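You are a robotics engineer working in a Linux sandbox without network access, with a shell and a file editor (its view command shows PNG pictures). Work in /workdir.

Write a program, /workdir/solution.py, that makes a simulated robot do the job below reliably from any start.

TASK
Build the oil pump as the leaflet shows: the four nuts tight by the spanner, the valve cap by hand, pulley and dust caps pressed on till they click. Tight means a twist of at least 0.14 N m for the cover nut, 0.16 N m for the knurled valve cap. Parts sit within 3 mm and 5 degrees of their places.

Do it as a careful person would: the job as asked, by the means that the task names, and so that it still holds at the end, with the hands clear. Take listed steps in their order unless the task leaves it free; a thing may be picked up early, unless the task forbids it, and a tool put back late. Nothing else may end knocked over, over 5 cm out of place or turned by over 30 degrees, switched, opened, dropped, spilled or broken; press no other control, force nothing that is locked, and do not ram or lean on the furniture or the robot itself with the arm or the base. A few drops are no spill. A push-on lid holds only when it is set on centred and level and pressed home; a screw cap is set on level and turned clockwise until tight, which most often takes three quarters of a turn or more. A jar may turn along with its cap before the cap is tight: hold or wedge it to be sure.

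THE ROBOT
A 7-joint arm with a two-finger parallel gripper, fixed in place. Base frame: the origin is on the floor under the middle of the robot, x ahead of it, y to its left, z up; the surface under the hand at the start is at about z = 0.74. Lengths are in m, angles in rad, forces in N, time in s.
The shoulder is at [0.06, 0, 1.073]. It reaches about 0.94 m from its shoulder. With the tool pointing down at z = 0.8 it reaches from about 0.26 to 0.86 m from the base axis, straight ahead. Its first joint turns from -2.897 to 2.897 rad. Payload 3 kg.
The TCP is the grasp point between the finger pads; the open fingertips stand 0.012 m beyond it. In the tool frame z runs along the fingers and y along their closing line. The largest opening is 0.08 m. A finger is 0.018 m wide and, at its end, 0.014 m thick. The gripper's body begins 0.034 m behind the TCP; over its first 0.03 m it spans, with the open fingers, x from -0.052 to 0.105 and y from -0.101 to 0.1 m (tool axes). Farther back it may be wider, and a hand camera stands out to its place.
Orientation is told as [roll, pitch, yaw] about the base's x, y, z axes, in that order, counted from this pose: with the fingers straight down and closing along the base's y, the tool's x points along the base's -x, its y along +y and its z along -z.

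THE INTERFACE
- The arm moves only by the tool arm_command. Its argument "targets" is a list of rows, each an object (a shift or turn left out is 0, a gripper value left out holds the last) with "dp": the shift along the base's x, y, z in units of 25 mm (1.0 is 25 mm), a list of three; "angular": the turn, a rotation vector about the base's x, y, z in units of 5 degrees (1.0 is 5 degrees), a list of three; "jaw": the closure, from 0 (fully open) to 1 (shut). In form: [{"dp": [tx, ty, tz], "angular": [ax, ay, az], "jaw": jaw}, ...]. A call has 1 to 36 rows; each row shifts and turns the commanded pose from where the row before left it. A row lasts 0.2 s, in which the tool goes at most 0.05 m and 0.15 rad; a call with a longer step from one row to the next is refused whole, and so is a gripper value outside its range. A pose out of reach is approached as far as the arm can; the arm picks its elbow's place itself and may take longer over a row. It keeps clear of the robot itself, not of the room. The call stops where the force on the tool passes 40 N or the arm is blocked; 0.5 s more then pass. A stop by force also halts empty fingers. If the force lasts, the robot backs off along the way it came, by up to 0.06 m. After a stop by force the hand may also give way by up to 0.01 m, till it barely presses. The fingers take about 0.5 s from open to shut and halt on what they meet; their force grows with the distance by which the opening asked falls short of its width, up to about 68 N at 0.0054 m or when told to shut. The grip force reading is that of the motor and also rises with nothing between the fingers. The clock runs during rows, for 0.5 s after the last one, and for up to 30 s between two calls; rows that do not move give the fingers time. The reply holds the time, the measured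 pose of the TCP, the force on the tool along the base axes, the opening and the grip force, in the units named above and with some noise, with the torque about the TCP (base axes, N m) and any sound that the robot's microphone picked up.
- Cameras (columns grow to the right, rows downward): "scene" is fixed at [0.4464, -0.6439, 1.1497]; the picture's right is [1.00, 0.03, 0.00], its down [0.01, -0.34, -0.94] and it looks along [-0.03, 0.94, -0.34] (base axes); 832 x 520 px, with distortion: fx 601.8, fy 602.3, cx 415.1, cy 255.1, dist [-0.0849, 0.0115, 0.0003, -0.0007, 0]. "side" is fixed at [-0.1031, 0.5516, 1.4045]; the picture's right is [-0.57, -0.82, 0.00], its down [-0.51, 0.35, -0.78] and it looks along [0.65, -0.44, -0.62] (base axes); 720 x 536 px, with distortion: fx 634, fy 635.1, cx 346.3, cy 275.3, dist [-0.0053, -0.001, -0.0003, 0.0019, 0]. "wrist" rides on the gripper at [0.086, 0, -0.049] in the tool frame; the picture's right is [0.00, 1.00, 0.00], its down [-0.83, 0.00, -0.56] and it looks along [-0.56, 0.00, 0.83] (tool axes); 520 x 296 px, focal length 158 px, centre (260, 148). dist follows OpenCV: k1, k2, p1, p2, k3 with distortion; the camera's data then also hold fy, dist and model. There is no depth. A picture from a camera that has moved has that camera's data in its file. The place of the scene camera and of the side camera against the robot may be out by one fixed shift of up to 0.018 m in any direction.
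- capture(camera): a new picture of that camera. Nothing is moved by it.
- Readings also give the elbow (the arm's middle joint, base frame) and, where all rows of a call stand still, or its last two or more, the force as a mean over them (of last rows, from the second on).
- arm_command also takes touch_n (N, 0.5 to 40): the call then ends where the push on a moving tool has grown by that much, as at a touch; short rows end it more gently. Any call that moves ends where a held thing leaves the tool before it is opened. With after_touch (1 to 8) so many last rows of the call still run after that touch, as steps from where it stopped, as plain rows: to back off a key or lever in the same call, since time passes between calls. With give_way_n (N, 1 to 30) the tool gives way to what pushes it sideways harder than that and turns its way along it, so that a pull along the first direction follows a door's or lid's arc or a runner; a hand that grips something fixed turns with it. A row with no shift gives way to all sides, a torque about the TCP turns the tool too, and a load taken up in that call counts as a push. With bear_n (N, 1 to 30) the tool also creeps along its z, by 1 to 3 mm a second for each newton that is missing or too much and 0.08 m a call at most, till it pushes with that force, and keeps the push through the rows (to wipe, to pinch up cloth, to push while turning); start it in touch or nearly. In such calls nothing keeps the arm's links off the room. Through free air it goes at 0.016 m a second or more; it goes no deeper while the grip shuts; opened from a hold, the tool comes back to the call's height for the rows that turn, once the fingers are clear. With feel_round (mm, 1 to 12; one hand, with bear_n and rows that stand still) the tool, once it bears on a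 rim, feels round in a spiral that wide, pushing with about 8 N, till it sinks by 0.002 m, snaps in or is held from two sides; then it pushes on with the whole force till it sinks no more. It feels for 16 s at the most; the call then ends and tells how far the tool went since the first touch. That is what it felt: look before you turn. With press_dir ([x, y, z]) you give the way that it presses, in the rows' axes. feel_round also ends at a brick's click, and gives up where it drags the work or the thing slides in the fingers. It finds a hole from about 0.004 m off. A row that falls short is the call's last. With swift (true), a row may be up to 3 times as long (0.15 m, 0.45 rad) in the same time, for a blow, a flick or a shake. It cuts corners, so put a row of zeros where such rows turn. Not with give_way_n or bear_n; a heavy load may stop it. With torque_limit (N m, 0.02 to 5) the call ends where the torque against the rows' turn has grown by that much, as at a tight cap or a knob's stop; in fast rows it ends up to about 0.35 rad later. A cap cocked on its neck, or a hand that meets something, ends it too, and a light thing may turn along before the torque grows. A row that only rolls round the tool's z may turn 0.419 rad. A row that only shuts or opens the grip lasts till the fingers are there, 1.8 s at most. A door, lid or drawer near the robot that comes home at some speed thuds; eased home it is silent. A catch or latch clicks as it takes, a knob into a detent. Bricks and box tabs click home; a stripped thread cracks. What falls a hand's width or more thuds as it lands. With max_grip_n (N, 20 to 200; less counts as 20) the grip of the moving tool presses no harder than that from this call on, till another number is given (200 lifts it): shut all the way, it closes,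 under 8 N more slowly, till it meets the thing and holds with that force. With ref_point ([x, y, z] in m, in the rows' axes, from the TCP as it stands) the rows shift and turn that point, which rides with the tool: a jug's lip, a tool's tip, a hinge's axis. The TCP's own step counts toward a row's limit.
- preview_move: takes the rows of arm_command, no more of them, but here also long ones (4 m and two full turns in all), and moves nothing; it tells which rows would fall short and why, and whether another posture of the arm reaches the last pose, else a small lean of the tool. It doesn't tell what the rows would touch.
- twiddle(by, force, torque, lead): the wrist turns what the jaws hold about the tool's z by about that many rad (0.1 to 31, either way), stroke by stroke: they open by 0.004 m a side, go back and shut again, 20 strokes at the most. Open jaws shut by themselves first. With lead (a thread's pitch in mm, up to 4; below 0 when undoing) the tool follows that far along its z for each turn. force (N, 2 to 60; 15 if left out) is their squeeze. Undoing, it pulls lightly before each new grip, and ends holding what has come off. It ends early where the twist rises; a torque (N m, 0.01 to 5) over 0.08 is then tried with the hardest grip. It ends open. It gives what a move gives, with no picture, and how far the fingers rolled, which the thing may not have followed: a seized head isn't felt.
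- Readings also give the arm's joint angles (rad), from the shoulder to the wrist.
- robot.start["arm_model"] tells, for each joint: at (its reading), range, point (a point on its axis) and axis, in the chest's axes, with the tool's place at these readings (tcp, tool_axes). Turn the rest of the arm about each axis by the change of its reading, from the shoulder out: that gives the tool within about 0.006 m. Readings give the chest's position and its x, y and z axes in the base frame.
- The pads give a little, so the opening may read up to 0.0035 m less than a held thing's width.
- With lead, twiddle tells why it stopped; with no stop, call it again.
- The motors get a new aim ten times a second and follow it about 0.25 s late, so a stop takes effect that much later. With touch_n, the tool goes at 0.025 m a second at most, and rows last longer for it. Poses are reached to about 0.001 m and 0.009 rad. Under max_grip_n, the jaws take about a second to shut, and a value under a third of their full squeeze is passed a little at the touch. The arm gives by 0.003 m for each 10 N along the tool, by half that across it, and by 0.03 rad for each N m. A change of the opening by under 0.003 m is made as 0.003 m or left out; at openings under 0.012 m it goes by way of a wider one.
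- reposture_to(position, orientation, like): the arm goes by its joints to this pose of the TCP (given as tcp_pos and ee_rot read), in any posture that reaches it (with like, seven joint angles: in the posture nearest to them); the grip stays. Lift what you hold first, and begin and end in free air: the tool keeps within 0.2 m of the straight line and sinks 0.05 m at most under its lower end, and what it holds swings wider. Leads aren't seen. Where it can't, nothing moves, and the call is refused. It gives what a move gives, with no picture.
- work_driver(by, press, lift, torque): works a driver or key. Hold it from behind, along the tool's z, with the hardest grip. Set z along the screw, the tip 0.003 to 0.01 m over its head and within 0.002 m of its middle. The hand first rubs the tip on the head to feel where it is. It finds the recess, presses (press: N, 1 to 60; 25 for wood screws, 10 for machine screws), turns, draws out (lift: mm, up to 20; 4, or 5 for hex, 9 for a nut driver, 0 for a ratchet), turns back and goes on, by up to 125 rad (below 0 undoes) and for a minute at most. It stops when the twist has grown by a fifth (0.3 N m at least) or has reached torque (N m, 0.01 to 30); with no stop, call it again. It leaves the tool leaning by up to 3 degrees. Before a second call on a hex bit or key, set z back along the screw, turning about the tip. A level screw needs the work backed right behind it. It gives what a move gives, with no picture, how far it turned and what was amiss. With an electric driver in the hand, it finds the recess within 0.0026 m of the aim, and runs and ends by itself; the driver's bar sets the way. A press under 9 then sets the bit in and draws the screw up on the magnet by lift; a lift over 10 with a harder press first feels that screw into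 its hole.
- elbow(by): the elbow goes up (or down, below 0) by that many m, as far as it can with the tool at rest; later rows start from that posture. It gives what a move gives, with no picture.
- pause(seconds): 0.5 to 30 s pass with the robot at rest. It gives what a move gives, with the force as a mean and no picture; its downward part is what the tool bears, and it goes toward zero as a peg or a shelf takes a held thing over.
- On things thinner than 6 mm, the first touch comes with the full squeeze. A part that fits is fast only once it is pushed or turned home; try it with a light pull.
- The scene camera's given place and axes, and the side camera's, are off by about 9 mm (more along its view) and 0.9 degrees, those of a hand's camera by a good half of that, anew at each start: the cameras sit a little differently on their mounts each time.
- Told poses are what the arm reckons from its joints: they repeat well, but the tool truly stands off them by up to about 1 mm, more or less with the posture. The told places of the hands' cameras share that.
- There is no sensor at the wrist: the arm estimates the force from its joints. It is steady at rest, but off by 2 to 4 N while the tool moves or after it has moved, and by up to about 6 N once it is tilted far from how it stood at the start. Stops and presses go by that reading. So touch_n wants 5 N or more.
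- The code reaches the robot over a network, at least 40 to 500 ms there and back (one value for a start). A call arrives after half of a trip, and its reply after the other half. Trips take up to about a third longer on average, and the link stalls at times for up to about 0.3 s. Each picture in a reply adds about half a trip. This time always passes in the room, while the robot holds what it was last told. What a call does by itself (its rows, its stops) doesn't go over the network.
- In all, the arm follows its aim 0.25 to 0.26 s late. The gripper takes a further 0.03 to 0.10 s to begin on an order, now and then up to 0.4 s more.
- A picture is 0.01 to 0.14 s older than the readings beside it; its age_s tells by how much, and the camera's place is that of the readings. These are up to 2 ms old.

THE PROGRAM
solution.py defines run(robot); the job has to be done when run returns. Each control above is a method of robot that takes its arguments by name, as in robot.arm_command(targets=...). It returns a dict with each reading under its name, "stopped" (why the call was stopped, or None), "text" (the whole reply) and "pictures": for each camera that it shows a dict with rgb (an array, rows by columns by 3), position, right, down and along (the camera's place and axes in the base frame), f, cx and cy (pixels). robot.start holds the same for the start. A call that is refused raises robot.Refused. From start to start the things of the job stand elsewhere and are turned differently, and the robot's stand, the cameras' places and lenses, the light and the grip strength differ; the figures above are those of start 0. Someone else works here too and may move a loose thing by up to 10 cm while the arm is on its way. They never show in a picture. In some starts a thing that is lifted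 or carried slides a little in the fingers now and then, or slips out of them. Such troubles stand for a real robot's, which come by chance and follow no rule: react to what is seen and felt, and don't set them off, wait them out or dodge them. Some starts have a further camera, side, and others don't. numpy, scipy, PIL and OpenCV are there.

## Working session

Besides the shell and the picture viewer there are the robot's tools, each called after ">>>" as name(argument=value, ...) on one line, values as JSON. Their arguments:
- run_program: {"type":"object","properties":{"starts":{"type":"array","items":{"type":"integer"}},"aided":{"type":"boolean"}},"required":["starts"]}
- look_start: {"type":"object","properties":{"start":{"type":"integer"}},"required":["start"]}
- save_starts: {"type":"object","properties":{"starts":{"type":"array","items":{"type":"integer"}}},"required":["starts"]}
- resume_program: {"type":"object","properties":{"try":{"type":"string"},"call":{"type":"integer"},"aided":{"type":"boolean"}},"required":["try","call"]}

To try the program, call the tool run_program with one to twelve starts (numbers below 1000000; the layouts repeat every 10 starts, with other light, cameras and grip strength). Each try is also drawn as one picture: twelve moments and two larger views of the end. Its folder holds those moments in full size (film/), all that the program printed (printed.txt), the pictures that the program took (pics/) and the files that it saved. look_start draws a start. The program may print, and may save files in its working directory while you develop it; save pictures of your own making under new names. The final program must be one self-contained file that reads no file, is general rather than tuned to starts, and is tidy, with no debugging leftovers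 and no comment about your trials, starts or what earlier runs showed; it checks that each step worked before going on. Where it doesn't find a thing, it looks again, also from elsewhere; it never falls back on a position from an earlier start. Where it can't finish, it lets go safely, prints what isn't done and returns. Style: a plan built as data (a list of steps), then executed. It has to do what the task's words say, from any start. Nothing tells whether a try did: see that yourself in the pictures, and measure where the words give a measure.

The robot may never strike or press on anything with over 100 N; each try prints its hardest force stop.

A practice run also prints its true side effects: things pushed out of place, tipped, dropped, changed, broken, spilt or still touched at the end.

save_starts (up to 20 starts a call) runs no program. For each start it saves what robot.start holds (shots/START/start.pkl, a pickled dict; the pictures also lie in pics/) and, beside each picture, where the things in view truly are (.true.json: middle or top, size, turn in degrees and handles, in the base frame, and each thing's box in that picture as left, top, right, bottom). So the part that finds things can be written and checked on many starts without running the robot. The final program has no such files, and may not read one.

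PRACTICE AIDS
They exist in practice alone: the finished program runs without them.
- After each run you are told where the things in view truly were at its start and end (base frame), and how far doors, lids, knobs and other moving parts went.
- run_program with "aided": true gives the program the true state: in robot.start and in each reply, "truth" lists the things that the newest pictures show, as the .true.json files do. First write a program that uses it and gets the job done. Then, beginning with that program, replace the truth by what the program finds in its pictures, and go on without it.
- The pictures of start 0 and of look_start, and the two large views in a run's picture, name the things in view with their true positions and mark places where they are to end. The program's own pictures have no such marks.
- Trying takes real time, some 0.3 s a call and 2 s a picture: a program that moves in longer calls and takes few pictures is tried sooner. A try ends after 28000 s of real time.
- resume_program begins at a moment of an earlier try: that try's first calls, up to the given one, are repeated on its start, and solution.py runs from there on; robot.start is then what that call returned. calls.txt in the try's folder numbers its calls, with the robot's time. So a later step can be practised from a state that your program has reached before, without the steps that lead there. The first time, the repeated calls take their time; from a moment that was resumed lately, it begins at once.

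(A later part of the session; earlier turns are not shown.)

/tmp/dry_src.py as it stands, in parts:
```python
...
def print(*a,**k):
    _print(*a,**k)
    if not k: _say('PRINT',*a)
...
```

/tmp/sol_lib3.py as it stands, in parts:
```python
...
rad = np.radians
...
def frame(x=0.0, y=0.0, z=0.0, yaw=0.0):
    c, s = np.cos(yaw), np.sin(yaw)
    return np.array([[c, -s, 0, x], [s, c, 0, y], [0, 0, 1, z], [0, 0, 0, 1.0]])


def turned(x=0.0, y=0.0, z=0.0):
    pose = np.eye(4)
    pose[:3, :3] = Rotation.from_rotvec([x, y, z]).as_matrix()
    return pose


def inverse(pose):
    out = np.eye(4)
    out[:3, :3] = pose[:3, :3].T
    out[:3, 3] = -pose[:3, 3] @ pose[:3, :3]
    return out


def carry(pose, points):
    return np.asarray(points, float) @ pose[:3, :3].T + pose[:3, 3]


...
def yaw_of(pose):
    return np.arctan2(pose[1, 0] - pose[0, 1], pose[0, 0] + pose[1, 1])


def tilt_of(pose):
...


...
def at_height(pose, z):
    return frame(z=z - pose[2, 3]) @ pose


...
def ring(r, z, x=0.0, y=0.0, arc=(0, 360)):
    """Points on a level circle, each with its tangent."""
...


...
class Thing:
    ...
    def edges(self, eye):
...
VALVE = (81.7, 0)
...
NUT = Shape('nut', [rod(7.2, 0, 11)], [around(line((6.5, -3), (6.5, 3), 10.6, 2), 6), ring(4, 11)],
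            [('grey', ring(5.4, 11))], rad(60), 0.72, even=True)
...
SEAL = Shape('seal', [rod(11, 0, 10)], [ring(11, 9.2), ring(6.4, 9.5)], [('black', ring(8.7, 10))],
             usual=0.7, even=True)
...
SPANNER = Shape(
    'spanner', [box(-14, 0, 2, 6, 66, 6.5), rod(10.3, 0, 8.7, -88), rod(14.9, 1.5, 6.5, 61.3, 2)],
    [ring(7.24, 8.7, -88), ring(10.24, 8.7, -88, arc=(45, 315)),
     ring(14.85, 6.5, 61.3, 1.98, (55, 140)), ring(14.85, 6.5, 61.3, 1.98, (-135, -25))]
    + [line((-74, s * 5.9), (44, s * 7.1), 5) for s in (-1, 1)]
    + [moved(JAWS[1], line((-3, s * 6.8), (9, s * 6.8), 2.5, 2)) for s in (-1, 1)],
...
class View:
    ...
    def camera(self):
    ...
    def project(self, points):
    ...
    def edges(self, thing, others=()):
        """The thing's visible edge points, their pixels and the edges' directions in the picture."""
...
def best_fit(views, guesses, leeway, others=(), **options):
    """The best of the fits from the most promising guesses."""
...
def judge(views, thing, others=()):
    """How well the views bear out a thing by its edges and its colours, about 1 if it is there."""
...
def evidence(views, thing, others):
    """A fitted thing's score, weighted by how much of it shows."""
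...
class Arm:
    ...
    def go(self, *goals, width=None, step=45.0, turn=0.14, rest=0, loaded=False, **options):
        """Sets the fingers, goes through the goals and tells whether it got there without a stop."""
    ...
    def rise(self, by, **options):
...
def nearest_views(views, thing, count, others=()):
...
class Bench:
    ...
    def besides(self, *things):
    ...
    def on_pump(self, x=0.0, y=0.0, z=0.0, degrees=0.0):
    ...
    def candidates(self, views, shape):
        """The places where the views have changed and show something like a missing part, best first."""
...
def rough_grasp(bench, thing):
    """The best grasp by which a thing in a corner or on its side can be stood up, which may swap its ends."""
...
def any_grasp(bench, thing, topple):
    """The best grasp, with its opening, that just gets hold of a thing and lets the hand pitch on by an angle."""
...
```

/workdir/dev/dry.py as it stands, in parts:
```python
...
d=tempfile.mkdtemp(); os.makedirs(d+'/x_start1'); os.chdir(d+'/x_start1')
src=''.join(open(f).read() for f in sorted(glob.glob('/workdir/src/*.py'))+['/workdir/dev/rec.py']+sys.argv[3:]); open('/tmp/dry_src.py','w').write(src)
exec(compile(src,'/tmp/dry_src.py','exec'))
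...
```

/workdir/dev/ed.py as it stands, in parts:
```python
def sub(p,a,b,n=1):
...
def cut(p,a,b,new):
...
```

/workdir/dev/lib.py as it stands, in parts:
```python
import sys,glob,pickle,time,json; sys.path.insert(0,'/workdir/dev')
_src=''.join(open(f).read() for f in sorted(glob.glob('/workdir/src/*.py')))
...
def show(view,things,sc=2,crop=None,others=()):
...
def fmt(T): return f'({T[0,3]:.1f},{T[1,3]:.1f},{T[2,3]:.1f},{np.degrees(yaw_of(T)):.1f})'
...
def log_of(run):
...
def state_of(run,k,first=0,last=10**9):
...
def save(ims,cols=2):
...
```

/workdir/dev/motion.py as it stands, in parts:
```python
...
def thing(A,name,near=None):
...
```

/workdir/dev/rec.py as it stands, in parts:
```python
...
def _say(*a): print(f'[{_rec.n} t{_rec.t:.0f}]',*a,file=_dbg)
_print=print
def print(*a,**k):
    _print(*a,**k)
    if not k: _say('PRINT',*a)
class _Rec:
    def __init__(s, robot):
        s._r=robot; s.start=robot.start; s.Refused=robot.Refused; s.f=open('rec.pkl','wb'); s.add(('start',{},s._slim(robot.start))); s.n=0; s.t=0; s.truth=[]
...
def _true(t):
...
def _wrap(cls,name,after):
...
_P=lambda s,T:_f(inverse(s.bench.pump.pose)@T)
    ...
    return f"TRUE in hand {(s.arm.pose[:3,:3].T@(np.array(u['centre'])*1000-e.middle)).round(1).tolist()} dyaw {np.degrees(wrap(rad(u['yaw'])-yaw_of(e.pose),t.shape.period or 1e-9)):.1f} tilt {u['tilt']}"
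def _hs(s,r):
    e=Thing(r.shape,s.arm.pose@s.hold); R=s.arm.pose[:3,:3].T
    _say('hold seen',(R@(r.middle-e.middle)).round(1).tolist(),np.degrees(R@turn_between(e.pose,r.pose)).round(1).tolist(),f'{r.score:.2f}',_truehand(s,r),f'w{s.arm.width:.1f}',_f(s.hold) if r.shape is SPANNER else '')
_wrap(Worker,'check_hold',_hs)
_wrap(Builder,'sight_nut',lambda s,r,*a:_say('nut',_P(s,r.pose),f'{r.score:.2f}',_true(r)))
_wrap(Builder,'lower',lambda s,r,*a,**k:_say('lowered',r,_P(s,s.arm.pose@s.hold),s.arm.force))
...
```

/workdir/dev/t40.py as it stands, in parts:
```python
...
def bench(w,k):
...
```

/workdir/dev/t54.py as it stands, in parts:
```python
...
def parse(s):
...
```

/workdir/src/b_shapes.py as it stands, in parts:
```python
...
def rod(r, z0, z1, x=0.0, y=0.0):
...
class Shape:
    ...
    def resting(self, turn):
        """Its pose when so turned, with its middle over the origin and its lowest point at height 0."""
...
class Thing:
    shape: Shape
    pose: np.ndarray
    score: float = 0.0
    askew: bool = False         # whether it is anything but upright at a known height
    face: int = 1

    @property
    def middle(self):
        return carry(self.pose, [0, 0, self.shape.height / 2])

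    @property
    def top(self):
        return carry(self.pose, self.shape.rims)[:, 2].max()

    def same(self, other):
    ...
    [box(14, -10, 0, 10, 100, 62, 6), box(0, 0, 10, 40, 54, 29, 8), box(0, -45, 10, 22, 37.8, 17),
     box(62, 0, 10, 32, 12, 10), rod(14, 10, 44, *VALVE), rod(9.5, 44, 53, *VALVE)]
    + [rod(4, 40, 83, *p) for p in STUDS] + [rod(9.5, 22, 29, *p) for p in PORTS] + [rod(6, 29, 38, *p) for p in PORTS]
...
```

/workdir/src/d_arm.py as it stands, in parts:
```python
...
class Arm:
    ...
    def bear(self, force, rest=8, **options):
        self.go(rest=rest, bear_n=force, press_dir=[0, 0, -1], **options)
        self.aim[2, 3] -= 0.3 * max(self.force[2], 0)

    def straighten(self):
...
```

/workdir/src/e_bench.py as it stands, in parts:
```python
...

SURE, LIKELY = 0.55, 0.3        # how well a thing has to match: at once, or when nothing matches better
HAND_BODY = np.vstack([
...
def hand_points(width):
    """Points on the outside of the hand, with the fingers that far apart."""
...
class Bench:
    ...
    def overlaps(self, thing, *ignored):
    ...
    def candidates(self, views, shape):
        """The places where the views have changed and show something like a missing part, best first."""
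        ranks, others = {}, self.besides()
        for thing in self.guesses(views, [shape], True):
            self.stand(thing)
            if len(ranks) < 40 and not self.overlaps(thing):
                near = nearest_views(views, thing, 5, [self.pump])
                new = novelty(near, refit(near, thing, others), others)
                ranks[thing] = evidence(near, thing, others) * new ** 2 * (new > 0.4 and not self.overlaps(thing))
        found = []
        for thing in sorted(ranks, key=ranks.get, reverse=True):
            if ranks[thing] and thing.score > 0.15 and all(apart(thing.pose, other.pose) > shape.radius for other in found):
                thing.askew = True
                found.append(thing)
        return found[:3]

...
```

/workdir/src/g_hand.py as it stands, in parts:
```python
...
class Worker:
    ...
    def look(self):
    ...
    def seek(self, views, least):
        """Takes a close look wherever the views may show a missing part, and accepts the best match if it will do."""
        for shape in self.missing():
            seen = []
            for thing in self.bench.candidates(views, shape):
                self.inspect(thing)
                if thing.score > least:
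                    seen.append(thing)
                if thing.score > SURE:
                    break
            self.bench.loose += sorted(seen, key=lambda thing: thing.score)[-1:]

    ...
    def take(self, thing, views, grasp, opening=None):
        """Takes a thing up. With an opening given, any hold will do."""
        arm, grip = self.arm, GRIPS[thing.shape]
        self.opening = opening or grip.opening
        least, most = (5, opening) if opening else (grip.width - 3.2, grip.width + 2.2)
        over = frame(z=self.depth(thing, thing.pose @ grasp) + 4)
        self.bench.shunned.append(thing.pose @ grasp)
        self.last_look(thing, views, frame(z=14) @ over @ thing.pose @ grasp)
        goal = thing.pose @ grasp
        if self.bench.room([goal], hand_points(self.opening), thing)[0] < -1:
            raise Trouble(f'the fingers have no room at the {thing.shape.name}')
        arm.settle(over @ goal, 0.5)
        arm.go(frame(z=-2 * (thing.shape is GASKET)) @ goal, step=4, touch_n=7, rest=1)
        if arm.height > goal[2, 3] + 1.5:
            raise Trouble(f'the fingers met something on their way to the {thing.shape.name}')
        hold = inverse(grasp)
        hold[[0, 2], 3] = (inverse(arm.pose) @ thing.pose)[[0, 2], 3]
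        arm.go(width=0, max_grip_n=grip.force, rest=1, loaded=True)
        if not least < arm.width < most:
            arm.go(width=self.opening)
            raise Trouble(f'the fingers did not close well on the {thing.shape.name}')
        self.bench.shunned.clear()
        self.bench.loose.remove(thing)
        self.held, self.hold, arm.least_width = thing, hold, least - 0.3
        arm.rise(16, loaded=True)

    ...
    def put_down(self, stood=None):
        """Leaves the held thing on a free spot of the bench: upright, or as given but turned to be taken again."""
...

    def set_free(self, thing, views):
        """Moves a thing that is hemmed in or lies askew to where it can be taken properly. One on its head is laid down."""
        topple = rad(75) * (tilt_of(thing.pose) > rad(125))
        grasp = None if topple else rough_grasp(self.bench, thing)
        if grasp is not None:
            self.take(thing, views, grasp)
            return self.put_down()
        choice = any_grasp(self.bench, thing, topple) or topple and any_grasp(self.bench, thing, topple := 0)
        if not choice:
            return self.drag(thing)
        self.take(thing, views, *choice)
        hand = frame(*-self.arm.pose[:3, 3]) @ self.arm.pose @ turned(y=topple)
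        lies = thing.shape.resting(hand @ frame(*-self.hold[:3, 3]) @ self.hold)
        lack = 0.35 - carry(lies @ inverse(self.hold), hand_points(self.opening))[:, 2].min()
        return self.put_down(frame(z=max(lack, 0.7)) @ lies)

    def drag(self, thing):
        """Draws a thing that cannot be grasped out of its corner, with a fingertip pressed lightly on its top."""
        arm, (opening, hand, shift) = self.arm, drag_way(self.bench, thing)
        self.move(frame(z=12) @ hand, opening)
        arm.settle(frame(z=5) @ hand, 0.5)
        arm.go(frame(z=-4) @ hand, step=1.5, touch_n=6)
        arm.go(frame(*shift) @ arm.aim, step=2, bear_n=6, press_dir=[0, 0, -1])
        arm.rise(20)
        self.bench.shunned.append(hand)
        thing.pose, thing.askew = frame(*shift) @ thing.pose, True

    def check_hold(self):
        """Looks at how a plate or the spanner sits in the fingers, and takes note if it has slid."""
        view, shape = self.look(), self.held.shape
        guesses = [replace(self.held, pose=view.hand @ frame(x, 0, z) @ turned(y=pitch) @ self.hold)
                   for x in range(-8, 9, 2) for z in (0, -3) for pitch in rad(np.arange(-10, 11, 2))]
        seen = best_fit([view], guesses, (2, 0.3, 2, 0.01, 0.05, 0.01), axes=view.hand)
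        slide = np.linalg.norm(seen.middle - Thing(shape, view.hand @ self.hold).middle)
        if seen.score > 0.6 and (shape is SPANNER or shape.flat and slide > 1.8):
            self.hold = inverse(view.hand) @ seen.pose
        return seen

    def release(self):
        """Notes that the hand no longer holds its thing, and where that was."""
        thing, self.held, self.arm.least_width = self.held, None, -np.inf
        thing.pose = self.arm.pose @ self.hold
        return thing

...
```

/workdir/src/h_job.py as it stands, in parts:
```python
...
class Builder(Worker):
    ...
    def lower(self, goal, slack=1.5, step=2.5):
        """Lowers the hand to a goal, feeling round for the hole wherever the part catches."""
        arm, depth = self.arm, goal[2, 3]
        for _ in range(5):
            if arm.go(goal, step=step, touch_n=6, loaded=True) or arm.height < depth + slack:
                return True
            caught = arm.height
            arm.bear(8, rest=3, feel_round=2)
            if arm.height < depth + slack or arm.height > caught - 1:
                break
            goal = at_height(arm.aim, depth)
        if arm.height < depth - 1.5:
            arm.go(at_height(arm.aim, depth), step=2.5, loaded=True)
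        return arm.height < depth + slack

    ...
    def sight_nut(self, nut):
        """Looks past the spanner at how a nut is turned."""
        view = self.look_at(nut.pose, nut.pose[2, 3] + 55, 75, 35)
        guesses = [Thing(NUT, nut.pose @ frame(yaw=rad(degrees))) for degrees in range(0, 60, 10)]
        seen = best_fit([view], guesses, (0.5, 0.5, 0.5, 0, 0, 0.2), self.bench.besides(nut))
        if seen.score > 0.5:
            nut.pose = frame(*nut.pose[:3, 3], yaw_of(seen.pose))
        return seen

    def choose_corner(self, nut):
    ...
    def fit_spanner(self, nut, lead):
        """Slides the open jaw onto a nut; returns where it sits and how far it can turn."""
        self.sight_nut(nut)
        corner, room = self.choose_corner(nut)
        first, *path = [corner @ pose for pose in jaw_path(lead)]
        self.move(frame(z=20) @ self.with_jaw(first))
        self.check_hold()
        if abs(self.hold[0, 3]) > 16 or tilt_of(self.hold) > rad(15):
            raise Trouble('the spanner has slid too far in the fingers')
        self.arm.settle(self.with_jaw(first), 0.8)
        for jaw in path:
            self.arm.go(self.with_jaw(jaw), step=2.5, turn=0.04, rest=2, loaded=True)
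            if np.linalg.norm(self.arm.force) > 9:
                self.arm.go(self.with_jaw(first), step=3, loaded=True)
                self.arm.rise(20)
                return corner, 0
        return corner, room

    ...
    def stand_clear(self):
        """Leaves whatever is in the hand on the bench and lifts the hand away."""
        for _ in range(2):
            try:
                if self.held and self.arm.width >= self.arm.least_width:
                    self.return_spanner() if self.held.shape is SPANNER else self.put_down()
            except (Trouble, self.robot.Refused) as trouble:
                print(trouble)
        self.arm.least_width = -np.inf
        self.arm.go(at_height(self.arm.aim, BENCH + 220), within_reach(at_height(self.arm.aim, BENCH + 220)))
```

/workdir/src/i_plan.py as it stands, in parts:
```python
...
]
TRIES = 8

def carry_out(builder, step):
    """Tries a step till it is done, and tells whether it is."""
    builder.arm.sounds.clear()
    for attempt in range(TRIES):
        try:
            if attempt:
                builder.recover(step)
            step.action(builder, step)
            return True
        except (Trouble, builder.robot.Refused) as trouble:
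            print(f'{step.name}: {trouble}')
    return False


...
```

View /workdir/v/a.png

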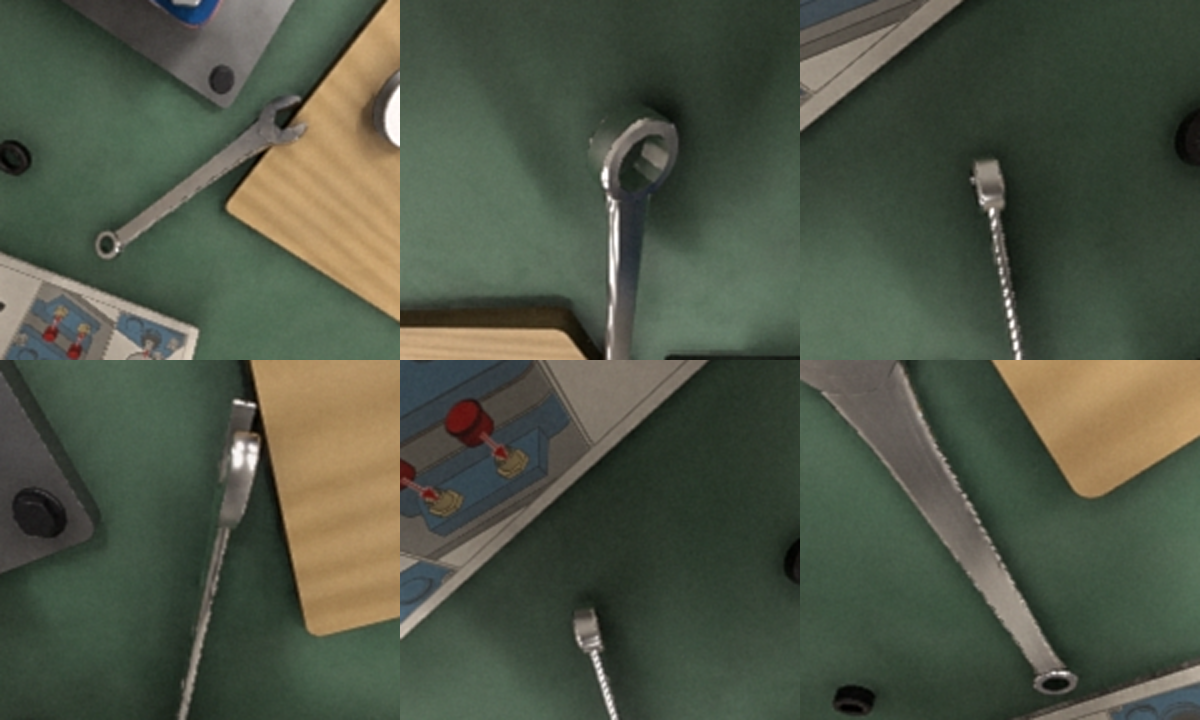

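```bash
cd /workdir && cat dev/ed.py && cat > /tmp/e1.py <<'E'
import sys; sys.path.insert(0,'/workdir/dev')
from ed import *
sub('e_bench.py',"SURE, LIKELY = 0.55, 0.3        # how well a thing has to match: at once, or when nothing matches better",
 "PLAIN, SURE, LIKELY = 0.8, 0.55, 0.3    # how well a thing has to match: at once, as the best nearby, as the best of all")
sub('e_bench.py',"""                ranks[thing] = evidence(near, thing, others) * new ** 2 * (new > 0.4 and not self.overlaps(thing))
""","""                favour = (1 if thing.askew else 1.2) * (new > 0.4 and not self.overlaps(thing))
                ranks[thing] = evidence(near, thing, others) * new ** 2 * favour
""")
sub('e_bench.py',"return found[:3]","return found[:5]")
sub('g_hand.py',"""                if thing.score > SURE:
                    break""","""                if thing.score > PLAIN:
                    break""")
sub('g_hand.py',"least, most = (5, opening) if opening else","least, most = (1 if thing.shape.flat else 5, opening) if opening else")
sub('g_hand.py',"""        if not least < arm.width < most:
            arm.go(width=self.opening)
""","""        if not least < arm.width < most:
            thing.misses += 1
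            arm.go(width=self.opening)
""")
cut('g_hand.py',"    def set_free(self, thing, views):","    def drag(self, thing):",'''    def set_free(self, thing, views):
        """Moves a thing that is hemmed in or lies askew to where it can be taken properly."""
        if thing.misses > 1:
            return self.drag(thing)
        topple = rad(75) * (tilt_of(thing.pose) > rad(125))
        grasp = None if topple else rough_grasp(self.bench, thing)
        if grasp is not None:
            self.take(thing, views, grasp)
            return self.put_down()
        choice = any_grasp(self.bench, thing, topple) or topple and any_grasp(self.bench, thing, topple := 0)
        if not choice:
            return self.drag(thing)
        self.take(thing, views, *choice)
        return self.lay_down(turned(x=rad(30)) if thing.shape.flat and self.arm.width < 7 else turned(y=topple))

    def lay_down(self, tip):
        """Puts the held thing down as it hangs in the hand, tipped so that it does not stay on its head or edge."""
        lies = self.held.shape.resting(frame(*-self.arm.pose[:3, 3]) @ self.arm.pose @ tip @ frame(*-self.hold[:3, 3]) @ self.hold)
        lack = 0.35 - carry(lies @ inverse(self.hold), hand_points(self.opening))[:, 2].min()
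        self.put_down(frame(z=max(lack, 0.7)) @ lies)

''')
sub('g_hand.py',"thing.pose, thing.askew = frame(*shift) @ thing.pose, True","thing.pose, thing.askew, thing.misses = frame(*shift) @ thing.pose, True, 0")
sub('g_hand.py',"        self.held, self.hold, arm.least_width = thing, hold, least - 0.3","        self.held, self.hold, thing.misses, arm.least_width = thing, hold, 0, least - 0.3")
sub('b_shapes.py',"    face: int = 1\n","    face: int = 1\n    misses: int = 0             # how often the fingers have closed on it in vain\n")
sub('h_job.py',"""            arm.go(at_height(arm.aim, depth), step=2.5, loaded=True)
        return""","""            arm.rise(depth - arm.height, loaded=True)
            return True
        return""")
sub('h_job.py',"if abs(self.hold[0, 3]) > 16 or tilt_of(self.hold) > rad(15):","if abs(self.hold[0, 3]) > 16 or self.hold[2, 3] < -14.5 or tilt_of(self.hold) > rad(15):")
sub('i_plan.py',"TRIES = 8","TRIES = 12")
E
python3 /tmp/e1.py; cat > dev/t65.py <<'E'
from lib import *
L=log_of('runs/055_start70')
for i in range(1293,1298):
    n,k,r=L[i]
    if n=='arm_command': print(i,len(k['targets']),np.sum([t['dp'] for t in k['targets']],0)*25,{q:v for q,v in k.items() if q!='targets'},'z%.1f'%(r['tcp_pos'][2]*1000-740),r['contact_force'],r.get('mean force'),(r.get('stopped') or '')[:150])
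E
python3 dev/t65.py; grep -h "hold seen.*w1[23].* (" runs/05[35]_start*/dbg.txt | sed 's/.* (\([-0-9.]*\),[-0-9.]*,\([-0-9.]*\)|.*/\2/' | sort -n | awk '{printf "%.0f\n",$1}' | uniq -c
```

```text
def sub(p,a,b,n=1):
    p='/workdir/src/'+p; s=open(p).read(); assert a in s,(p,a); open(p,'w').write(s.replace(a,b,n))
def cut(p,a,b,new):
    p='/workdir/src/'+p; s=open(p).read(); i=s.index(a); j=s.index(b,i) if b else len(s); open(p,'w').write(s[:i]+new+s[j:])
1293 2 [ 0.04 -0.15 -7.97] {} z125.2 [1.9, 0.3, 1.3] None 
1294 12 [ -0.02  -0.03 -28.94] {'touch_n': 6} z104.2 [1.2, 0.5, 1.1] None stopped in row 11: the force on the tool changed by as much as was asked; the commanded pose now lies on the row's line, as far along as the tool got
1295 3 [0. 0. 0.] {'bear_n': 8, 'press_dir': [0, 0, -1], 'feel_round': 2} z94.5 [1.3, -0.2, 2.4] [0.49, -0.96, 7.64] stopped in row 3: it sank and bears again, or is held from two sides; the commanded pose is now the measured one
1296 2 [0.   0.   4.19] {} z98.8 [2.7, -0.3, -1.3] None 
1297 16 [112.37  39.02 -68.  ] {} z31.2 [1.3, -0.8, 1.4] None 
      2 -22
     11 -20
     13 -19
     13 -18
     11 -17
     17 -16
      6 -15
     19 -14
     16 -13
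     19 -12
     19 -11
     75 -10
     83 -9
     11 -8
```

```bash
cd /workdir && for f in runs/05[35]_start*/dbg.txt; do echo $f $(grep -h "hold seen.*w1[23].* (" $f | sed 's/.*\] \([0-9.]*\)  w.* (\([-0-9.]*\),[-0-9.]*,\([-0-9.]*\)|.*/\2,\3/' | tr '\n' ' '); done | sed 's/runs\///; s/\/dbg.txt//' | cut -c1-260; grep -c "SPANNER JAM" runs/05[35]_start*/dbg.txt | grep -v ":0"
```

```text
053_start60 -0.4,-9.0 -0.3,-9.0 -0.9,-11.8 -0.7,-11.3 -0.7,-10.9 -0.6,-10.7 -0.6,-11.2 -0.3,-10.0 -0.0,-8.5 -0.4,-10.6 0.0,-8.6 -0.1,-10.0 -0.3,-12.0
053_start61 0.1,-9.7 0.1,-9.9 0.2,-9.4 -0.3,-12.6 -0.2,-11.0 0.2,-9.0 0.3,-9.2 0.3,-9.1 0.1,-11.2 -0.2,-12.5 -0.4,-14.2 -0.2,-14.3 -0.6,-16.2 -0.7,-16.1 -0.8,-17.2 -1.0,-16.4 -0.9,-16.2 -0.9,-16.1 -0.8,-16.6 -0.8,-16.6 -1.0,-16.9 -0.9,-16.5 -1.0,-17.1 -0.3,-9.
053_start62 -0.4,-10.3 -0.5,-10.3 -0.4,-10.3 -0.4,-10.4 -0.5,-10.5 -0.4,-9.8 -0.3,-10.2 -0.2,-10.4 -0.3,-10.0 -0.3,-10.1 -0.2,-10.2 -0.2,-10.2 -0.1,-10.4 3.9,-11.3 4.3,-11.8 6.3,-14.2 5.8,-16.8
053_start63 -0.6,-9.3 -0.9,-12.4 -0.7,-11.2 -0.5,-9.1 -0.4,-9.3 -0.4,-9.2 -0.4,-9.2 -0.8,-9.1 -0.7,-9.2 -0.6,-9.5 -0.6,-9.5 -0.4,-9.5
053_start64 -9.3,-14.0 -6.8,-14.1 -7.2,-15.1 -6.6,-14.2 -6.7,-14.2 -6.8,-14.0 -6.8,-14.2 -6.8,-14.0 -8.1,-15.9 -10.3,-19.3 -10.7,-19.1 -9.3,-19.9 -8.8,-19.4 -10.2,-20.5 -11.5,-18.2 0.2,-10.1 9.4,-8.8 9.6,-11.3 9.5,-9.3 9.6,-9.3 9.6,-9.3 9.6,-9.3 9.5,-9.5 9.5,-
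053_start65 -0.5,-13.6 -0.7,-14.6 -0.4,-13.1 -0.1,-12.0 0.1,-10.0 0.1,-9.9 0.1,-9.9 0.2,-10.2 0.0,-12.2 -0.1,-13.0 0.1,-11.7 0.4,-10.5 0.5,-10.6 0.3,-10.6 0.4,-10.7
053_start66
053_start67 2.9,-11.1 2.7,-11.1 2.7,-10.7 2.8,-11.1 4.9,-11.7 4.6,-14.1 5.2,-12.1 7.5,-13.0 7.6,-13.0 7.5,-13.0 7.2,-16.2 7.2,-17.1 6.8,-17.2 6.8,-19.0 9.7,-19.7 9.6,-19.7 9.3,-21.5 9.6,-19.7 0.0,-12.2 -0.8,-17.4 -1.1,-18.5 -0.9,-17.8 -0.9,-17.7 -1.0,-18.6 -1.
053_start68 0.2,-9.7 0.3,-9.7 0.3,-9.4 3.9,-10.5 3.8,-10.4 3.8,-10.3 7.2,-11.6 6.9,-14.4 6.3,-18.7 10.2,-17.0 10.1,-18.2 12.9,-14.9 12.3,-17.9 12.7,-17.8 11.8,-22.1
053_start69 -0.7,-9.3 -0.6,-9.6 -0.7,-9.2 -0.7,-9.2 -0.7,-9.3 -0.8,-9.1 -0.6,-9.3 -0.5,-9.6 -1.0,-12.7 -0.8,-12.7 -0.4,-10.0 -0.2,-10.0
055_start70 0.3,-10.0 -0.0,-9.7 -0.4,-9.6 0.3,-9.8 -0.4,-9.6 -0.4,-9.7 0.4,-9.8 0.4,-9.7 0.4,-10.1 0.3,-9.8 0.6,-10.1 0.6,-10.0 0.8,-10.2
055_start71 0.2,-9.7 0.1,-10.1 -0.1,-8.7 -0.3,-8.4 -0.0,-8.6 -0.3,-8.3 -0.3,-8.4 -0.0,-8.9 0.2,-8.8 0.3,-8.4 0.3,-8.5 0.6,-9.0
055_start72
055_start73 0.0,-9.2 0.0,-9.1 0.1,-9.0 0.1,-9.0 0.0,-9.1 0.1,-9.1 0.1,-9.1 0.1,-9.1 0.1,-9.0 0.0,-9.1 0.2,-9.4 0.3,-9.7 0.4,-9.6
055_start74 -0.5,-9.6 -0.5,-9.5 -0.6,-9.2 -0.5,-8.8 -0.5,-9.0 -0.4,-8.9 -0.2,-9.2 -0.2,-9.3 -0.2,-8.7 -0.2,-9.3 -0.0,-9.4 -0.1,-9.6 -0.1,-8.5
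055_start75 -0.1,-9.5 3.9,-11.4 5.5,-11.4 5.5,-11.5 5.5,-11.5 5.5,-11.6 9.6,-13.7 12.7,-15.9 12.5,-15.9 -3.7,-15.3 -0.2,-12.4 0.1,-12.5 0.0,-12.9 0.2,-12.7
055_start76 -0.8,-9.1 -0.6,-9.5 1.1,-8.7 1.3,-8.6 1.3,-8.6 1.5,-8.8 1.5,-8.5 1.6,-8.9 1.6,-9.0 1.5,-8.7 5.8,-8.8 9.4,-9.2 9.5,-9.1
055_start77 0.3,-8.8 0.2,-9.5 0.3,-9.1 0.2,-9.2 -0.3,-9.2 0.3,-9.3 0.5,-9.2 0.3,-9.5 0.4,-9.5 0.2,-9.7 0.4,-9.6 0.3,-9.3 0.9,-9.9
055_start78 0.2,-9.5 0.2,-9.7 0.2,-9.2 0.2,-9.2 0.2,-9.3 0.2,-9.3 0.5,-9.6 0.6,-10.0 0.6,-10.0 0.4,-9.5 0.5,-9.6 0.6,-10.0 0.9,-10.0
055_start79 -0.1,-9.4 -0.1,-9.2 0.0,-9.0 -0.3,-8.6 -0.1,-8.5 -0.3,-8.6 -0.3,-8.7 0.1,-8.8 0.1,-8.7 0.1,-8.5 0.2,-8.7 0.3,-8.5
runs/053_start61/dbg.txt:2
runs/053_start62/dbg.txt:5
runs/053_start63/dbg.txt:1
runs/053_start65/dbg.txt:1
runs/053_start67/dbg.txt:3
runs/055_start75/dbg.txt:1
```

```bash
cd /workdir && cat > /tmp/e2.py <<'E'
import sys; sys.path.insert(0,'/workdir/dev')
from ed import *
sub('d_arm.py',"""        self.go(rest=rest, bear_n=force, press_dir=[0, 0, -1], **options)
        self.aim[2, 3] -= 0.3 * max(self.force[2], 0)
""","""        if self.go(rest=rest, bear_n=force, press_dir=[0, 0, -1], **options):
            self.aim[2, 3] -= 0.3 * max(self.force[2], 0)
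""")
E
cat > dev/t66.py <<'E'
from lib import *
import collections
C=collections.Counter(); E=collections.defaultdict(list)
for run in glob.glob('runs/055_start7[0-6]')+glob.glob('runs/053_start6[0-2]'):
    L=log_of(run)
    for i,(n,k,r) in enumerate(L):
        if n=='arm_command' and 'bear_n' in k:
            key=('feel' if 'feel_round' in k else 'bear',(r.get('stopped') or 'None').split(': ',1)[-1][:200])
            n2,k2,r2=L[i+1]
            if n2=='arm_command' and not r2.get('stopped') and 'bear_n' not in k2:
                dz=sum(t['dp'][2] for t in k2['targets'])*25
                E[key].append((round(r2['tcp_pos'][2]*1000-r['tcp_pos'][2]*1000-dz,1),round(dz,1),round((r.get('mean force') or r['contact_force'])[2])))
            C[key]+=1
for k in C: print(C[k],k,E[k][:8])
E
python3 dev/t66.py
```

```text
4 ('feel', 'it sank and bears again, or is held from two sides; the commanded pose is now the measured one') [(0.1, 3.7, 5), (0.1, 4.2, 8), (0.0, 0.0, 8), (1.0, 0.0, 6)]
61 ('bear', 'None') [(-2.9, 20.0, 7), (-5.9, 30.0, 12), (-0.3, 0.0, 19), (0.0, 0.0, 9), (-0.1, 0.0, 9), (-3.1, 30.0, 11), (-0.2, 0.0, 24), (0.0, 0.0, 10)]
3 ('feel', 'None') [(-1.1, -32.1, 2), (-2.7, -16.8, 6), (0.1, 0.0, 8)]
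1 ('feel', 'the force on the tool passed its limit at 40 N (the readings are from after the stop); the commanded pose is now the measured one') []
```

```bash
cd /workdir && python3 /tmp/e2.py && cat > dev/t67.py <<'E'
from lib import *
for run,shape in (('055_start72',NUT),('055_start76',SEAL),('054_start66',SEAL)):
    k=1 if '055' in run else 15
    b,V=state_of(run,k,0,68 if shape is SEAL else 66)
    views=list(V.values())
    ph=[t for t in b.bench.loose if t.shape is shape and t.askew]
    b.bench.loose=[t for t in b.bench.loose if t not in ph]
    for v in views: v.things=[]
    t0=time.time(); I=inverse(b.bench.pump.pose)
    c=b.bench.candidates(views[1:],shape)
    print(run,len(views),[(fmt(I@t.pose),round(t.score,2),round(np.degrees(tilt_of(t.pose)))) for t in c],round(time.time()-t0))
    if shape is NUT:
        t=Thing(NUT,b.bench.on_pump(105.8,0,10,44.1)); near=nearest_views(views[1:],t,5,[b.bench.pump]); o=b.bench.besides()
        print([(v.call,round(judge([v],t,o),2),len(v.edges(t,o)[0])) for v in near])
        save([show(v,[t],4,260,o) for v in near],5)
E
python3 dev/t67.py
```

```text
055_start72 33 [('(105.8,-0.0,10.0,44.1)', np.float64(0.64), 0), ('(83.0,-0.3,47.5,-177.2)', np.float64(0.62), 28), ('(360.3,-1.9,18.7,3.6)', np.float64(0.61), 79), ('(81.7,-145.5,13.4,19.0)', np.float64(0.24), 0), ('(72.3,10.0,81.5,32.9)', np.float64(0.24), 0)] 17
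[(36, np.float64(0.86), 30), (16, np.float64(0.08), 10), (12, np.float64(0.49), 28), (34, np.float64(0.88), 50), (50, np.float64(1.01), 50)]
055_start76 34 [('(117.1,8.5,7.6,-0.0)', np.float64(0.47), 45), ('(81.1,4.6,56.6,-104.1)', np.float64(0.2), 52), ('(320.7,-170.4,8.0,84.4)', np.float64(0.26), 68), ('(295.0,-173.7,24.9,79.5)', np.float64(0.24), 72), ('(304.9,-168.7,9.7,84.3)', np.float64(0.24), 67)] 25
054_start66 34 [('(116.8,8.5,8.1,-0.4)', np.float64(0.44), 48), ('(15.7,-0.2,29.1,-0.4)', np.float64(0.21), 11), ('(80.2,5.6,115.1,-81.6)', np.float64(0.15), 89)] 22
```

View /workdir/v/a.png

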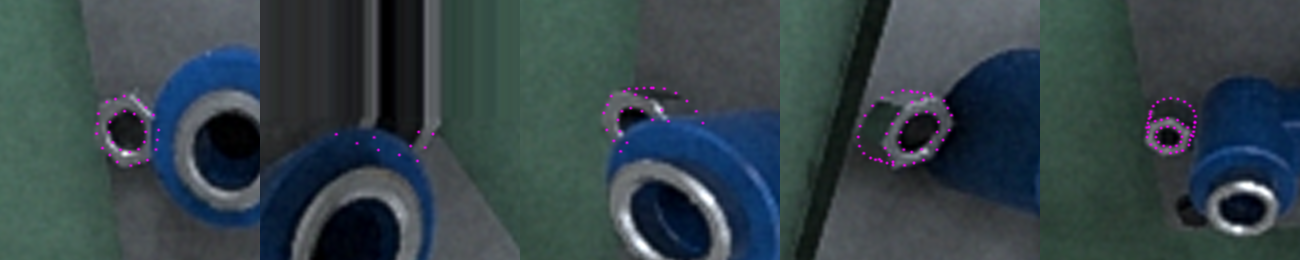

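```bash
cd /workdir && cat > dev/t68.py <<'E'
from lib import *
b,V=state_of('055_start73',1,0,66); P=b.bench.pump
ims=[]
vs=sorted(V.values(),key=lambda v:np.linalg.norm(v.camera[:3,3]-carry(P.pose,[*VALVE,46])))[:8]
for v in vs:
    sc=6; im=cv2.resize(v.picture,None,fx=sc,fy=sc,interpolation=cv2.INTER_CUBIC)
    for r,z,c in ((14,44,(255,0,255)),(14,46,(0,255,0)),(14,10,(255,255,0))):
        for q in (v.project(carry(P.pose,ring(r,z,*VALVE)[:,:3]))+.5)*sc-.5: cv2.circle(im,(int(q[0]*16),int(q[1]*16)),20,c,-1,cv2.LINE_AA,4)
    c=((v.project(carry(P.pose,[*VALVE,40]))+.5)*sc)
    ims.append(cv2.getRectSubPix(im,(340,340),(float(c[0]),float(c[1]))))
save(ims,4)
E
python3 dev/t68.py
```

```text
(no output)
```

View /workdir/v/a.png

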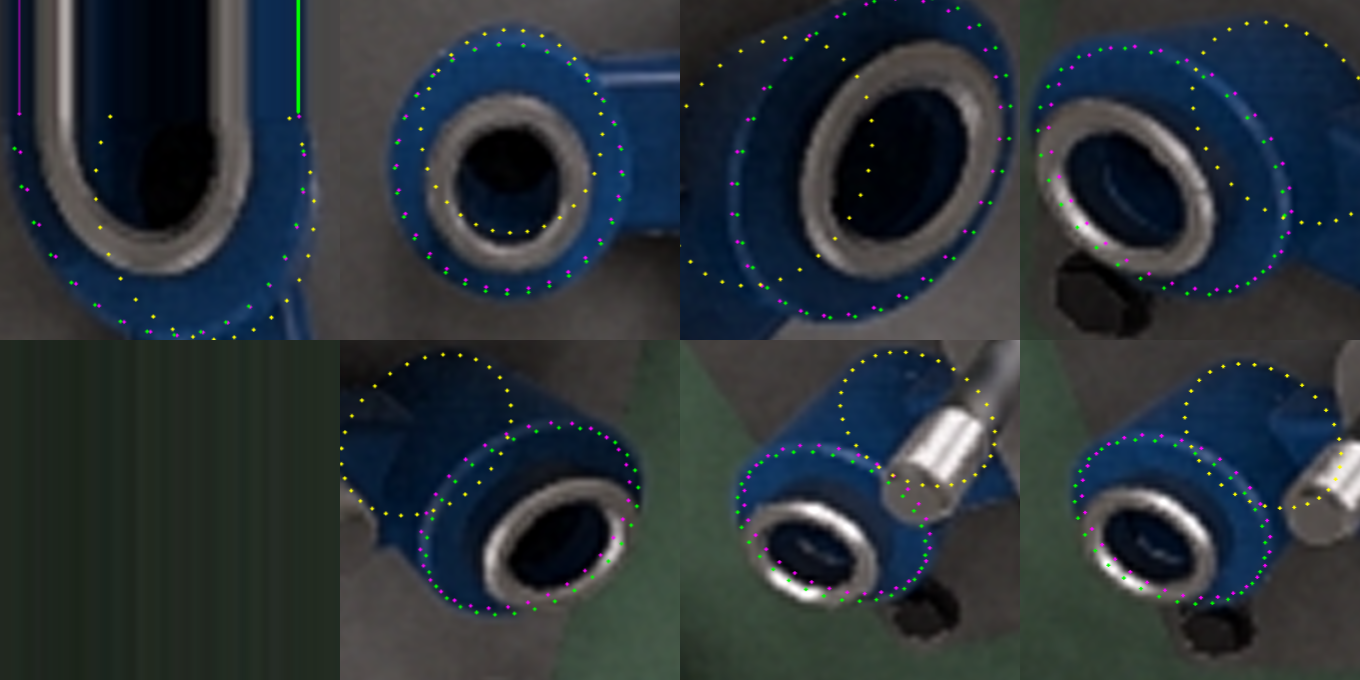

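```bash
cd /workdir && for w in 10 11 12 13 14 15 16 17 18 19; do python3 dev/dry.py $w - 2>&1 | tail -2 | tr '\n' ' '; grep -c "dragged" /tmp/dry_$w.txt; grep -E "took|dragged" /tmp/dry_$w.txt | cut -d' ' -f3- > /tmp/before_$w.txt; done
python3 - <<'E'
import sys; sys.path.insert(0,'/workdir/dev')
from ed import *
sub('b_shapes.py',"rod(14, 10, 44, *VALVE), rod(9.5, 44, 53, *VALVE)","rod(14.9, 10, 45.5, *VALVE), rod(9.5, 45.5, 53, *VALVE)")
E
for w in 10 11 12 13 14 15 16 17 18 19; do python3 dev/dry.py $w - 2>&1 | tail -2 | tr '\n' ' '; grep -c "dragged" /tmp/dry_$w.txt;  grep -E "took|dragged" /tmp/dry_$w.txt | cut -d' ' -f3- | diff - /tmp/before_$w.txt | grep '^[<>]' | cut -c1-150 | head -6; done; python3 dev/t67.py
```

```text
the pump is built world 10 time 1488 calls 1065 cpu 6 0
the pump is built world 11 time 1470 calls 1043 cpu 5 0
the pump is built world 12 time 1496 calls 1068 cpu 5 0
the pump is built world 13 time 1467 calls 1043 cpu 4 0
the pump is built world 14 time 1472 calls 1043 cpu 5 0
the pump is built world 15 time 1501 calls 1071 cpu 8 0
the pump is built world 16 time 1524 calls 1094 cpu 9 0
the pump is built world 17 time 1496 calls 1065 cpu 7 0
the pump is built world 18 time 1529 calls 1087 cpu 10 0
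the pump is built world 19 time 1507 calls 1068 cpu 7 0
the pump is built world 10 time 1489 calls 1065 cpu 6 0
< took (85.9,-23.2,10.0|13.5) 1.00  hand (87.1,-27.9,40.3|103.5|0.0,-10.0) hold (2.3,-0.0,-14.9|-90.0|-10.0,0.0) w12.5
> took (85.9,-23.2,10.0|13.5) 1.00  hand (86.3,-26.5,43.4|96.0|-0.0,-20.0) hold (-2.9,-0.0,-17.5|-82.5|-19.8,2.6) w12.5
< took (162.0,-31.4,0.0|-0.1) 1.00  hand (162.0,-31.4,30.4|149.9) hold (0.0,0.0,-14.4|-150.0) w12.5
> took (162.0,-31.4,0.0|29.9) 1.00  hand (162.0,-31.4,30.4|119.9) hold (0.0,0.0,-14.4|-90.0) w12.5
the pump is built world 11 time 1475 calls 1043 cpu 5 0
< took (78.0,-35.8,10.0|0.0) 1.00  hand (78.0,-35.8,44.5|-75.0|-0.0,22.0) hold (6.9,0.0,-17.2|75.0|-21.3,-5.7) w21.5
> took (78.0,-35.8,10.0|0.0) 1.00  hand (78.0,-35.8,44.5|120.0|0.0,-22.0) hold (-6.9,0.0,-17.2|-120.0|-19.1,-11.0) w21.5
the pump is built world 12 time 1496 calls 1068 cpu 5 0
the pump is built world 13 time 1467 calls 1043 cpu 4 0
the pump is built world 14 time 1472 calls 1043 cpu 5 0
the pump is built world 15 time 1508 calls 1071 cpu 8 0
< took (77.8,-27.0,10.0|50.9) 1.00  hand (80.1,-33.1,42.2|-69.1|-0.0,20.0) hold (-0.6,0.0,-17.5|120.0|-17.3,10.0) w12.5
< took (-46.4,-66.1,10.0|0.0) 1.00  hand (-46.4,-66.1,52.1|-150.0|0.0,12.0) hold (5.4,0.0,-25.5|150.0|-6.0,10.4) w17.5
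> took (77.8,-27.0,10.0|50.9) 1.00  hand (80.9,-32.8,42.2|118.4|-0.0,-20.0) hold (0.6,0.0,-17.5|-67.5|-18.5,7.7) w12.5
> took (-46.4,-66.1,10.0|0.0) 1.00  hand (-46.4,-66.1,52.1|-150.0|-0.0,12.0) hold (5.4,0.0,-25.5|150.0|-6.0,10.4) w17.5
< took (138.0,-127.1,0.0|0.1) 1.00  hand (138.0,-127.1,30.4|150.1) hold (0.0,0.0,-14.4|-150.0) w12.5
> took (138.0,-127.1,0.0|60.1) 1.00  hand (138.0,-127.1,30.4|150.1) hold (0.0,0.0,-14.4|-90.0) w12.5
the pump is built world 16 time 1524 calls 1094 cpu 9 0
the pump is built world 17 time 1496 calls 1065 cpu 7 0
< took (112.8,95.9,0.0|0.0) 1.00  hand (112.8,95.9,33.0|-135.0|-0.0,-22.0) hold (-6.4,0.0,-15.8|135.0|15.6,-15.6) w17.5
> took (112.8,95.9,0.0|0.0) 1.00  hand (112.8,95.9,33.0|-135.0|0.0,-22.0) hold (-6.4,0.0,-15.8|135.0|15.6,-15.6) w17.5
the pump is built world 18 time 1529 calls 1087 cpu 10 0
< took (61.4,32.3,10.0|-0.0) 1.00  hand (64.5,39.7,49.7|-112.5|-0.0,-10.0) hold (3.8,0.0,-24.8|112.5|9.2,-3.8) w17.5
> took (61.4,32.3,10.0|-0.0) 1.00  hand (63.4,37.0,50.2|-112.5|-0.0,-10.0) hold (0.8,0.0,-24.8|112.5|9.2,-3.8) w17.5
the pump is built world 19 time 1507 calls 1068 cpu 6 0
055_start72 33 [('(106.1,0.1,10.0,43.9)', np.float64(0.75), 0), ('(83.0,-0.3,47.5,-177.2)', np.float64(0.62), 28), ('(360.3,-1.9,18.7,3.6)', np.float64(0.61), 79), ('(81.7,-145.5,13.4,19.0)', np.float64(0.24), 0), ('(72.3,10.0,81.5,32.9)', np.float64(0.24), 0)] 16
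[(36, np.float64(0.82), 27), (16, np.float64(0.02), 8), (34, np.float64(0.88), 50), (50, np.float64(1.01), 50), (52, np.float64(0.51), 50)]
055_start76 34 [('(117.1,8.5,7.6,-0.1)', np.float64(0.45), 45), ('(81.1,4.6,56.6,-104.1)', np.float64(0.2), 52), ('(320.7,-170.4,8.0,84.4)', np.float64(0.26), 68), ('(295.0,-173.7,24.9,79.5)', np.float64(0.24), 72), ('(304.9,-168.7,9.7,84.3)', np.float64(0.24), 67)] 23
054_start66 34 [('(116.8,8.6,8.1,-0.6)', np.float64(0.46), 47), ('(15.7,-0.2,29.1,-0.4)', np.float64(0.21), 11), ('(80.2,5.6,115.1,-81.6)', np.float64(0.15), 89)] 22
```

```bash
cd /workdir && grep -l -i "crack" runs/05[35]_start*/dbg.txt; grep -ho "stop:.* \(thud\|snap\|click\|crack\)[a-z ,]* " runs/05[35]_start*/dbg.txt | sed 's/.*\(thud\|snap\|click\|crack\).*/\1/' | sort | uniq -c
python3 - <<'E'
import sys; sys.path.insert(0,'/workdir/dev')
from ed import *
sub('g_hand.py',"""            self.hold = inverse(view.hand) @ seen.pose
        return seen
""","""            self.hold = inverse(view.hand) @ seen.pose
""")
sub('g_hand.py','''        """Looks at how a plate or the spanner sits in the fingers, and takes note if it has slid."""
        view, shape = self.look(), self.held.shape
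''','''        """Looks at how a plate or the spanner sits in the fingers, and takes note if it has slid."""
        view, shape = self.look(), self.held.shape
''')
sub('h_job.py',"""            nut.pose = frame(*nut.pose[:3, 3], yaw_of(seen.pose))
        return seen
""","""            nut.pose = frame(*nut.pose[:3, 3], yaw_of(seen.pose))
""")
s=open('/workdir/dev/rec.py').read()
s=s.replace("def _hs(s,r):\n","_bf=best_fit; _seen=[None]\ndef _best_fit(*a,**k):\n    _seen[0]=_bf(*a,**k); return _seen[0]\nbest_fit=_best_fit\ndef _hs(s,r):\n    r=_seen[0]\n")
s=s.replace("_wrap(Builder,'sight_nut',lambda s,r,*a:_say('nut',_P(s,r.pose),f'{r.score:.2f}',_true(r)))","_wrap(Builder,'sight_nut',lambda s,r,*a:_say('nut',_P(s,_seen[0].pose),f'{_seen[0].score:.2f}',_true(_seen[0])))")
open('/workdir/dev/rec.py','w').write(s)
E
cat src/*.py > /tmp/all.py; python3 - <<'E'
import ast,collections,re
src=open('/tmp/all.py').read(); t=ast.parse(src)
names=collections.Counter(re.findall(r'[A-Za-z_]\w*',src))
for n in ast.walk(t):
    if isinstance(n,(ast.FunctionDef,ast.ClassDef)) and names[n.name]<2: print('unused',n.name)
    if isinstance(n,ast.Name) and isinstance(n.ctx,ast.Store) and names[n.id]<2: print('unused var',n.id)
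    if isinstance(n,ast.Attribute) and isinstance(n.ctx,ast.Store) and names[n.attr]<2: print('unused attr',n.attr)
    if isinstance(n,ast.FunctionDef):
        st={x.id for x in ast.walk(n) if isinstance(x,ast.Name) and isinstance(x.ctx,ast.Store)}; ld={x.id for x in ast.walk(n) if isinstance(x,ast.Name) and isinstance(x.ctx,ast.Load)}
        u=(st|{a.arg for a in n.args.args})-ld-{'_','self','step'}
        if u: print(n.name,u)
print(max(map(len,src.splitlines())), sum(len(l)>130 for l in src.splitlines()))
E
```

```text
     54 snap
judge {'tally'}
unused __post_init__
136 3
```

```bash
cd /workdir && python3 - <<'E'
import sys; sys.path.insert(0,'/workdir/dev')
from ed import *
cut('g_hand.py',"    def check_hold(self):","    def release(self):",'''    def check_hold(self):
        """Looks at how a plate or the spanner sits in the fingers, and takes note if it has slid."""
        if not self.held.shape.flat:
            return
        view = self.look()
        guesses = [replace(self.held, pose=view.hand @ frame(x, 0, z) @ turned(y=pitch) @ self.hold)
                   for x in range(-8, 9, 2) for z in (0, -3) for pitch in rad(np.arange(-10, 11, 2))]
        seen = best_fit([view], guesses, (2, 0.3, 2, 0.01, 0.05, 0.01), axes=view.hand)
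        slide = np.linalg.norm(seen.middle - Thing(seen.shape, view.hand @ self.hold).middle)
        if seen.score > 0.6 and (seen.shape is SPANNER or slide > 1.8):
            self.hold = inverse(view.hand) @ seen.pose

''')
sub('i_plan.py',"        except (Trouble, builder.robot.Refused) as trouble:","        except Exception as trouble:")
sub('i_plan.py','"""Tries a step till it is done, and tells whether it is."""','"""Tries a step till it is done, whatever goes wrong on the way, and tells whether it is."""')
sub('h_job.py',"            except (Trouble, self.robot.Refused) as trouble:","            except Exception as trouble:")
s=open('/workdir/dev/rec.py').read()
s=s.replace("def _hs(s,r):\n    r=_seen[0]\n","def _hs(s,r):\n    r=_seen[0]\n    if not s.held.shape.flat: return\n")
s=s.replace("    _print(*a,**k)\n","    _print(*a,**k)\n    e=_sys.exc_info()[1]\n    if e and not isinstance(e,Trouble) and not k: _print('BUG',_tb.format_exc()[-600:]); _say('BUG',_tb.format_exc()[-900:])\n")
open('/workdir/dev/rec.py','w').write(s)
E
awk 'length>128{print FILENAME": "FNR": "$0}' src/*.py
```

```text
src/b_shapes.py: 144:         return [(colour, carry(self.pose, (self.shape.flank if lying else points)[:, :3])) for colour, points in self.shape.paint]
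src/f_grips.py: 99:     for spot, turn, tilt, (x, depth) in product(carry(thing.pose, spots), turns, span(rad(-55), rad(55) - topple, rad(10)), pads):
src/g_hand.py: 277:         tolls, goals = zip(*[(toll, spot @ frame(yaw=rad(a)) @ stood) for toll, spot in self.bench.free_spots(thing) for a in ANY_TURN])
src/g_hand.py: 305:         lies = self.held.shape.resting(frame(*-self.arm.pose[:3, 3]) @ self.arm.pose @ tip @ frame(*-self.hold[:3, 3]) @ self.hold)
src/h_job.py: 114:         guesses = [Thing(thing.shape, frame(*seat[:2, 3], BENCH + z, yaw_of(thing.pose))) for z in span(step.seat, step.entry, 2)]
src/h_job.py: 269:             round_ = [self.bench.effort([self.with_jaw(corner @ frame(yaw=-sweep) @ frame(back)) for sweep in sweeps], points, nut)
src/h_job.py: 351:         if step.seat and thing.shape is step.shape and (there or thing.shape in self.missing() and apart(thing.pose, seat) < 25):
```

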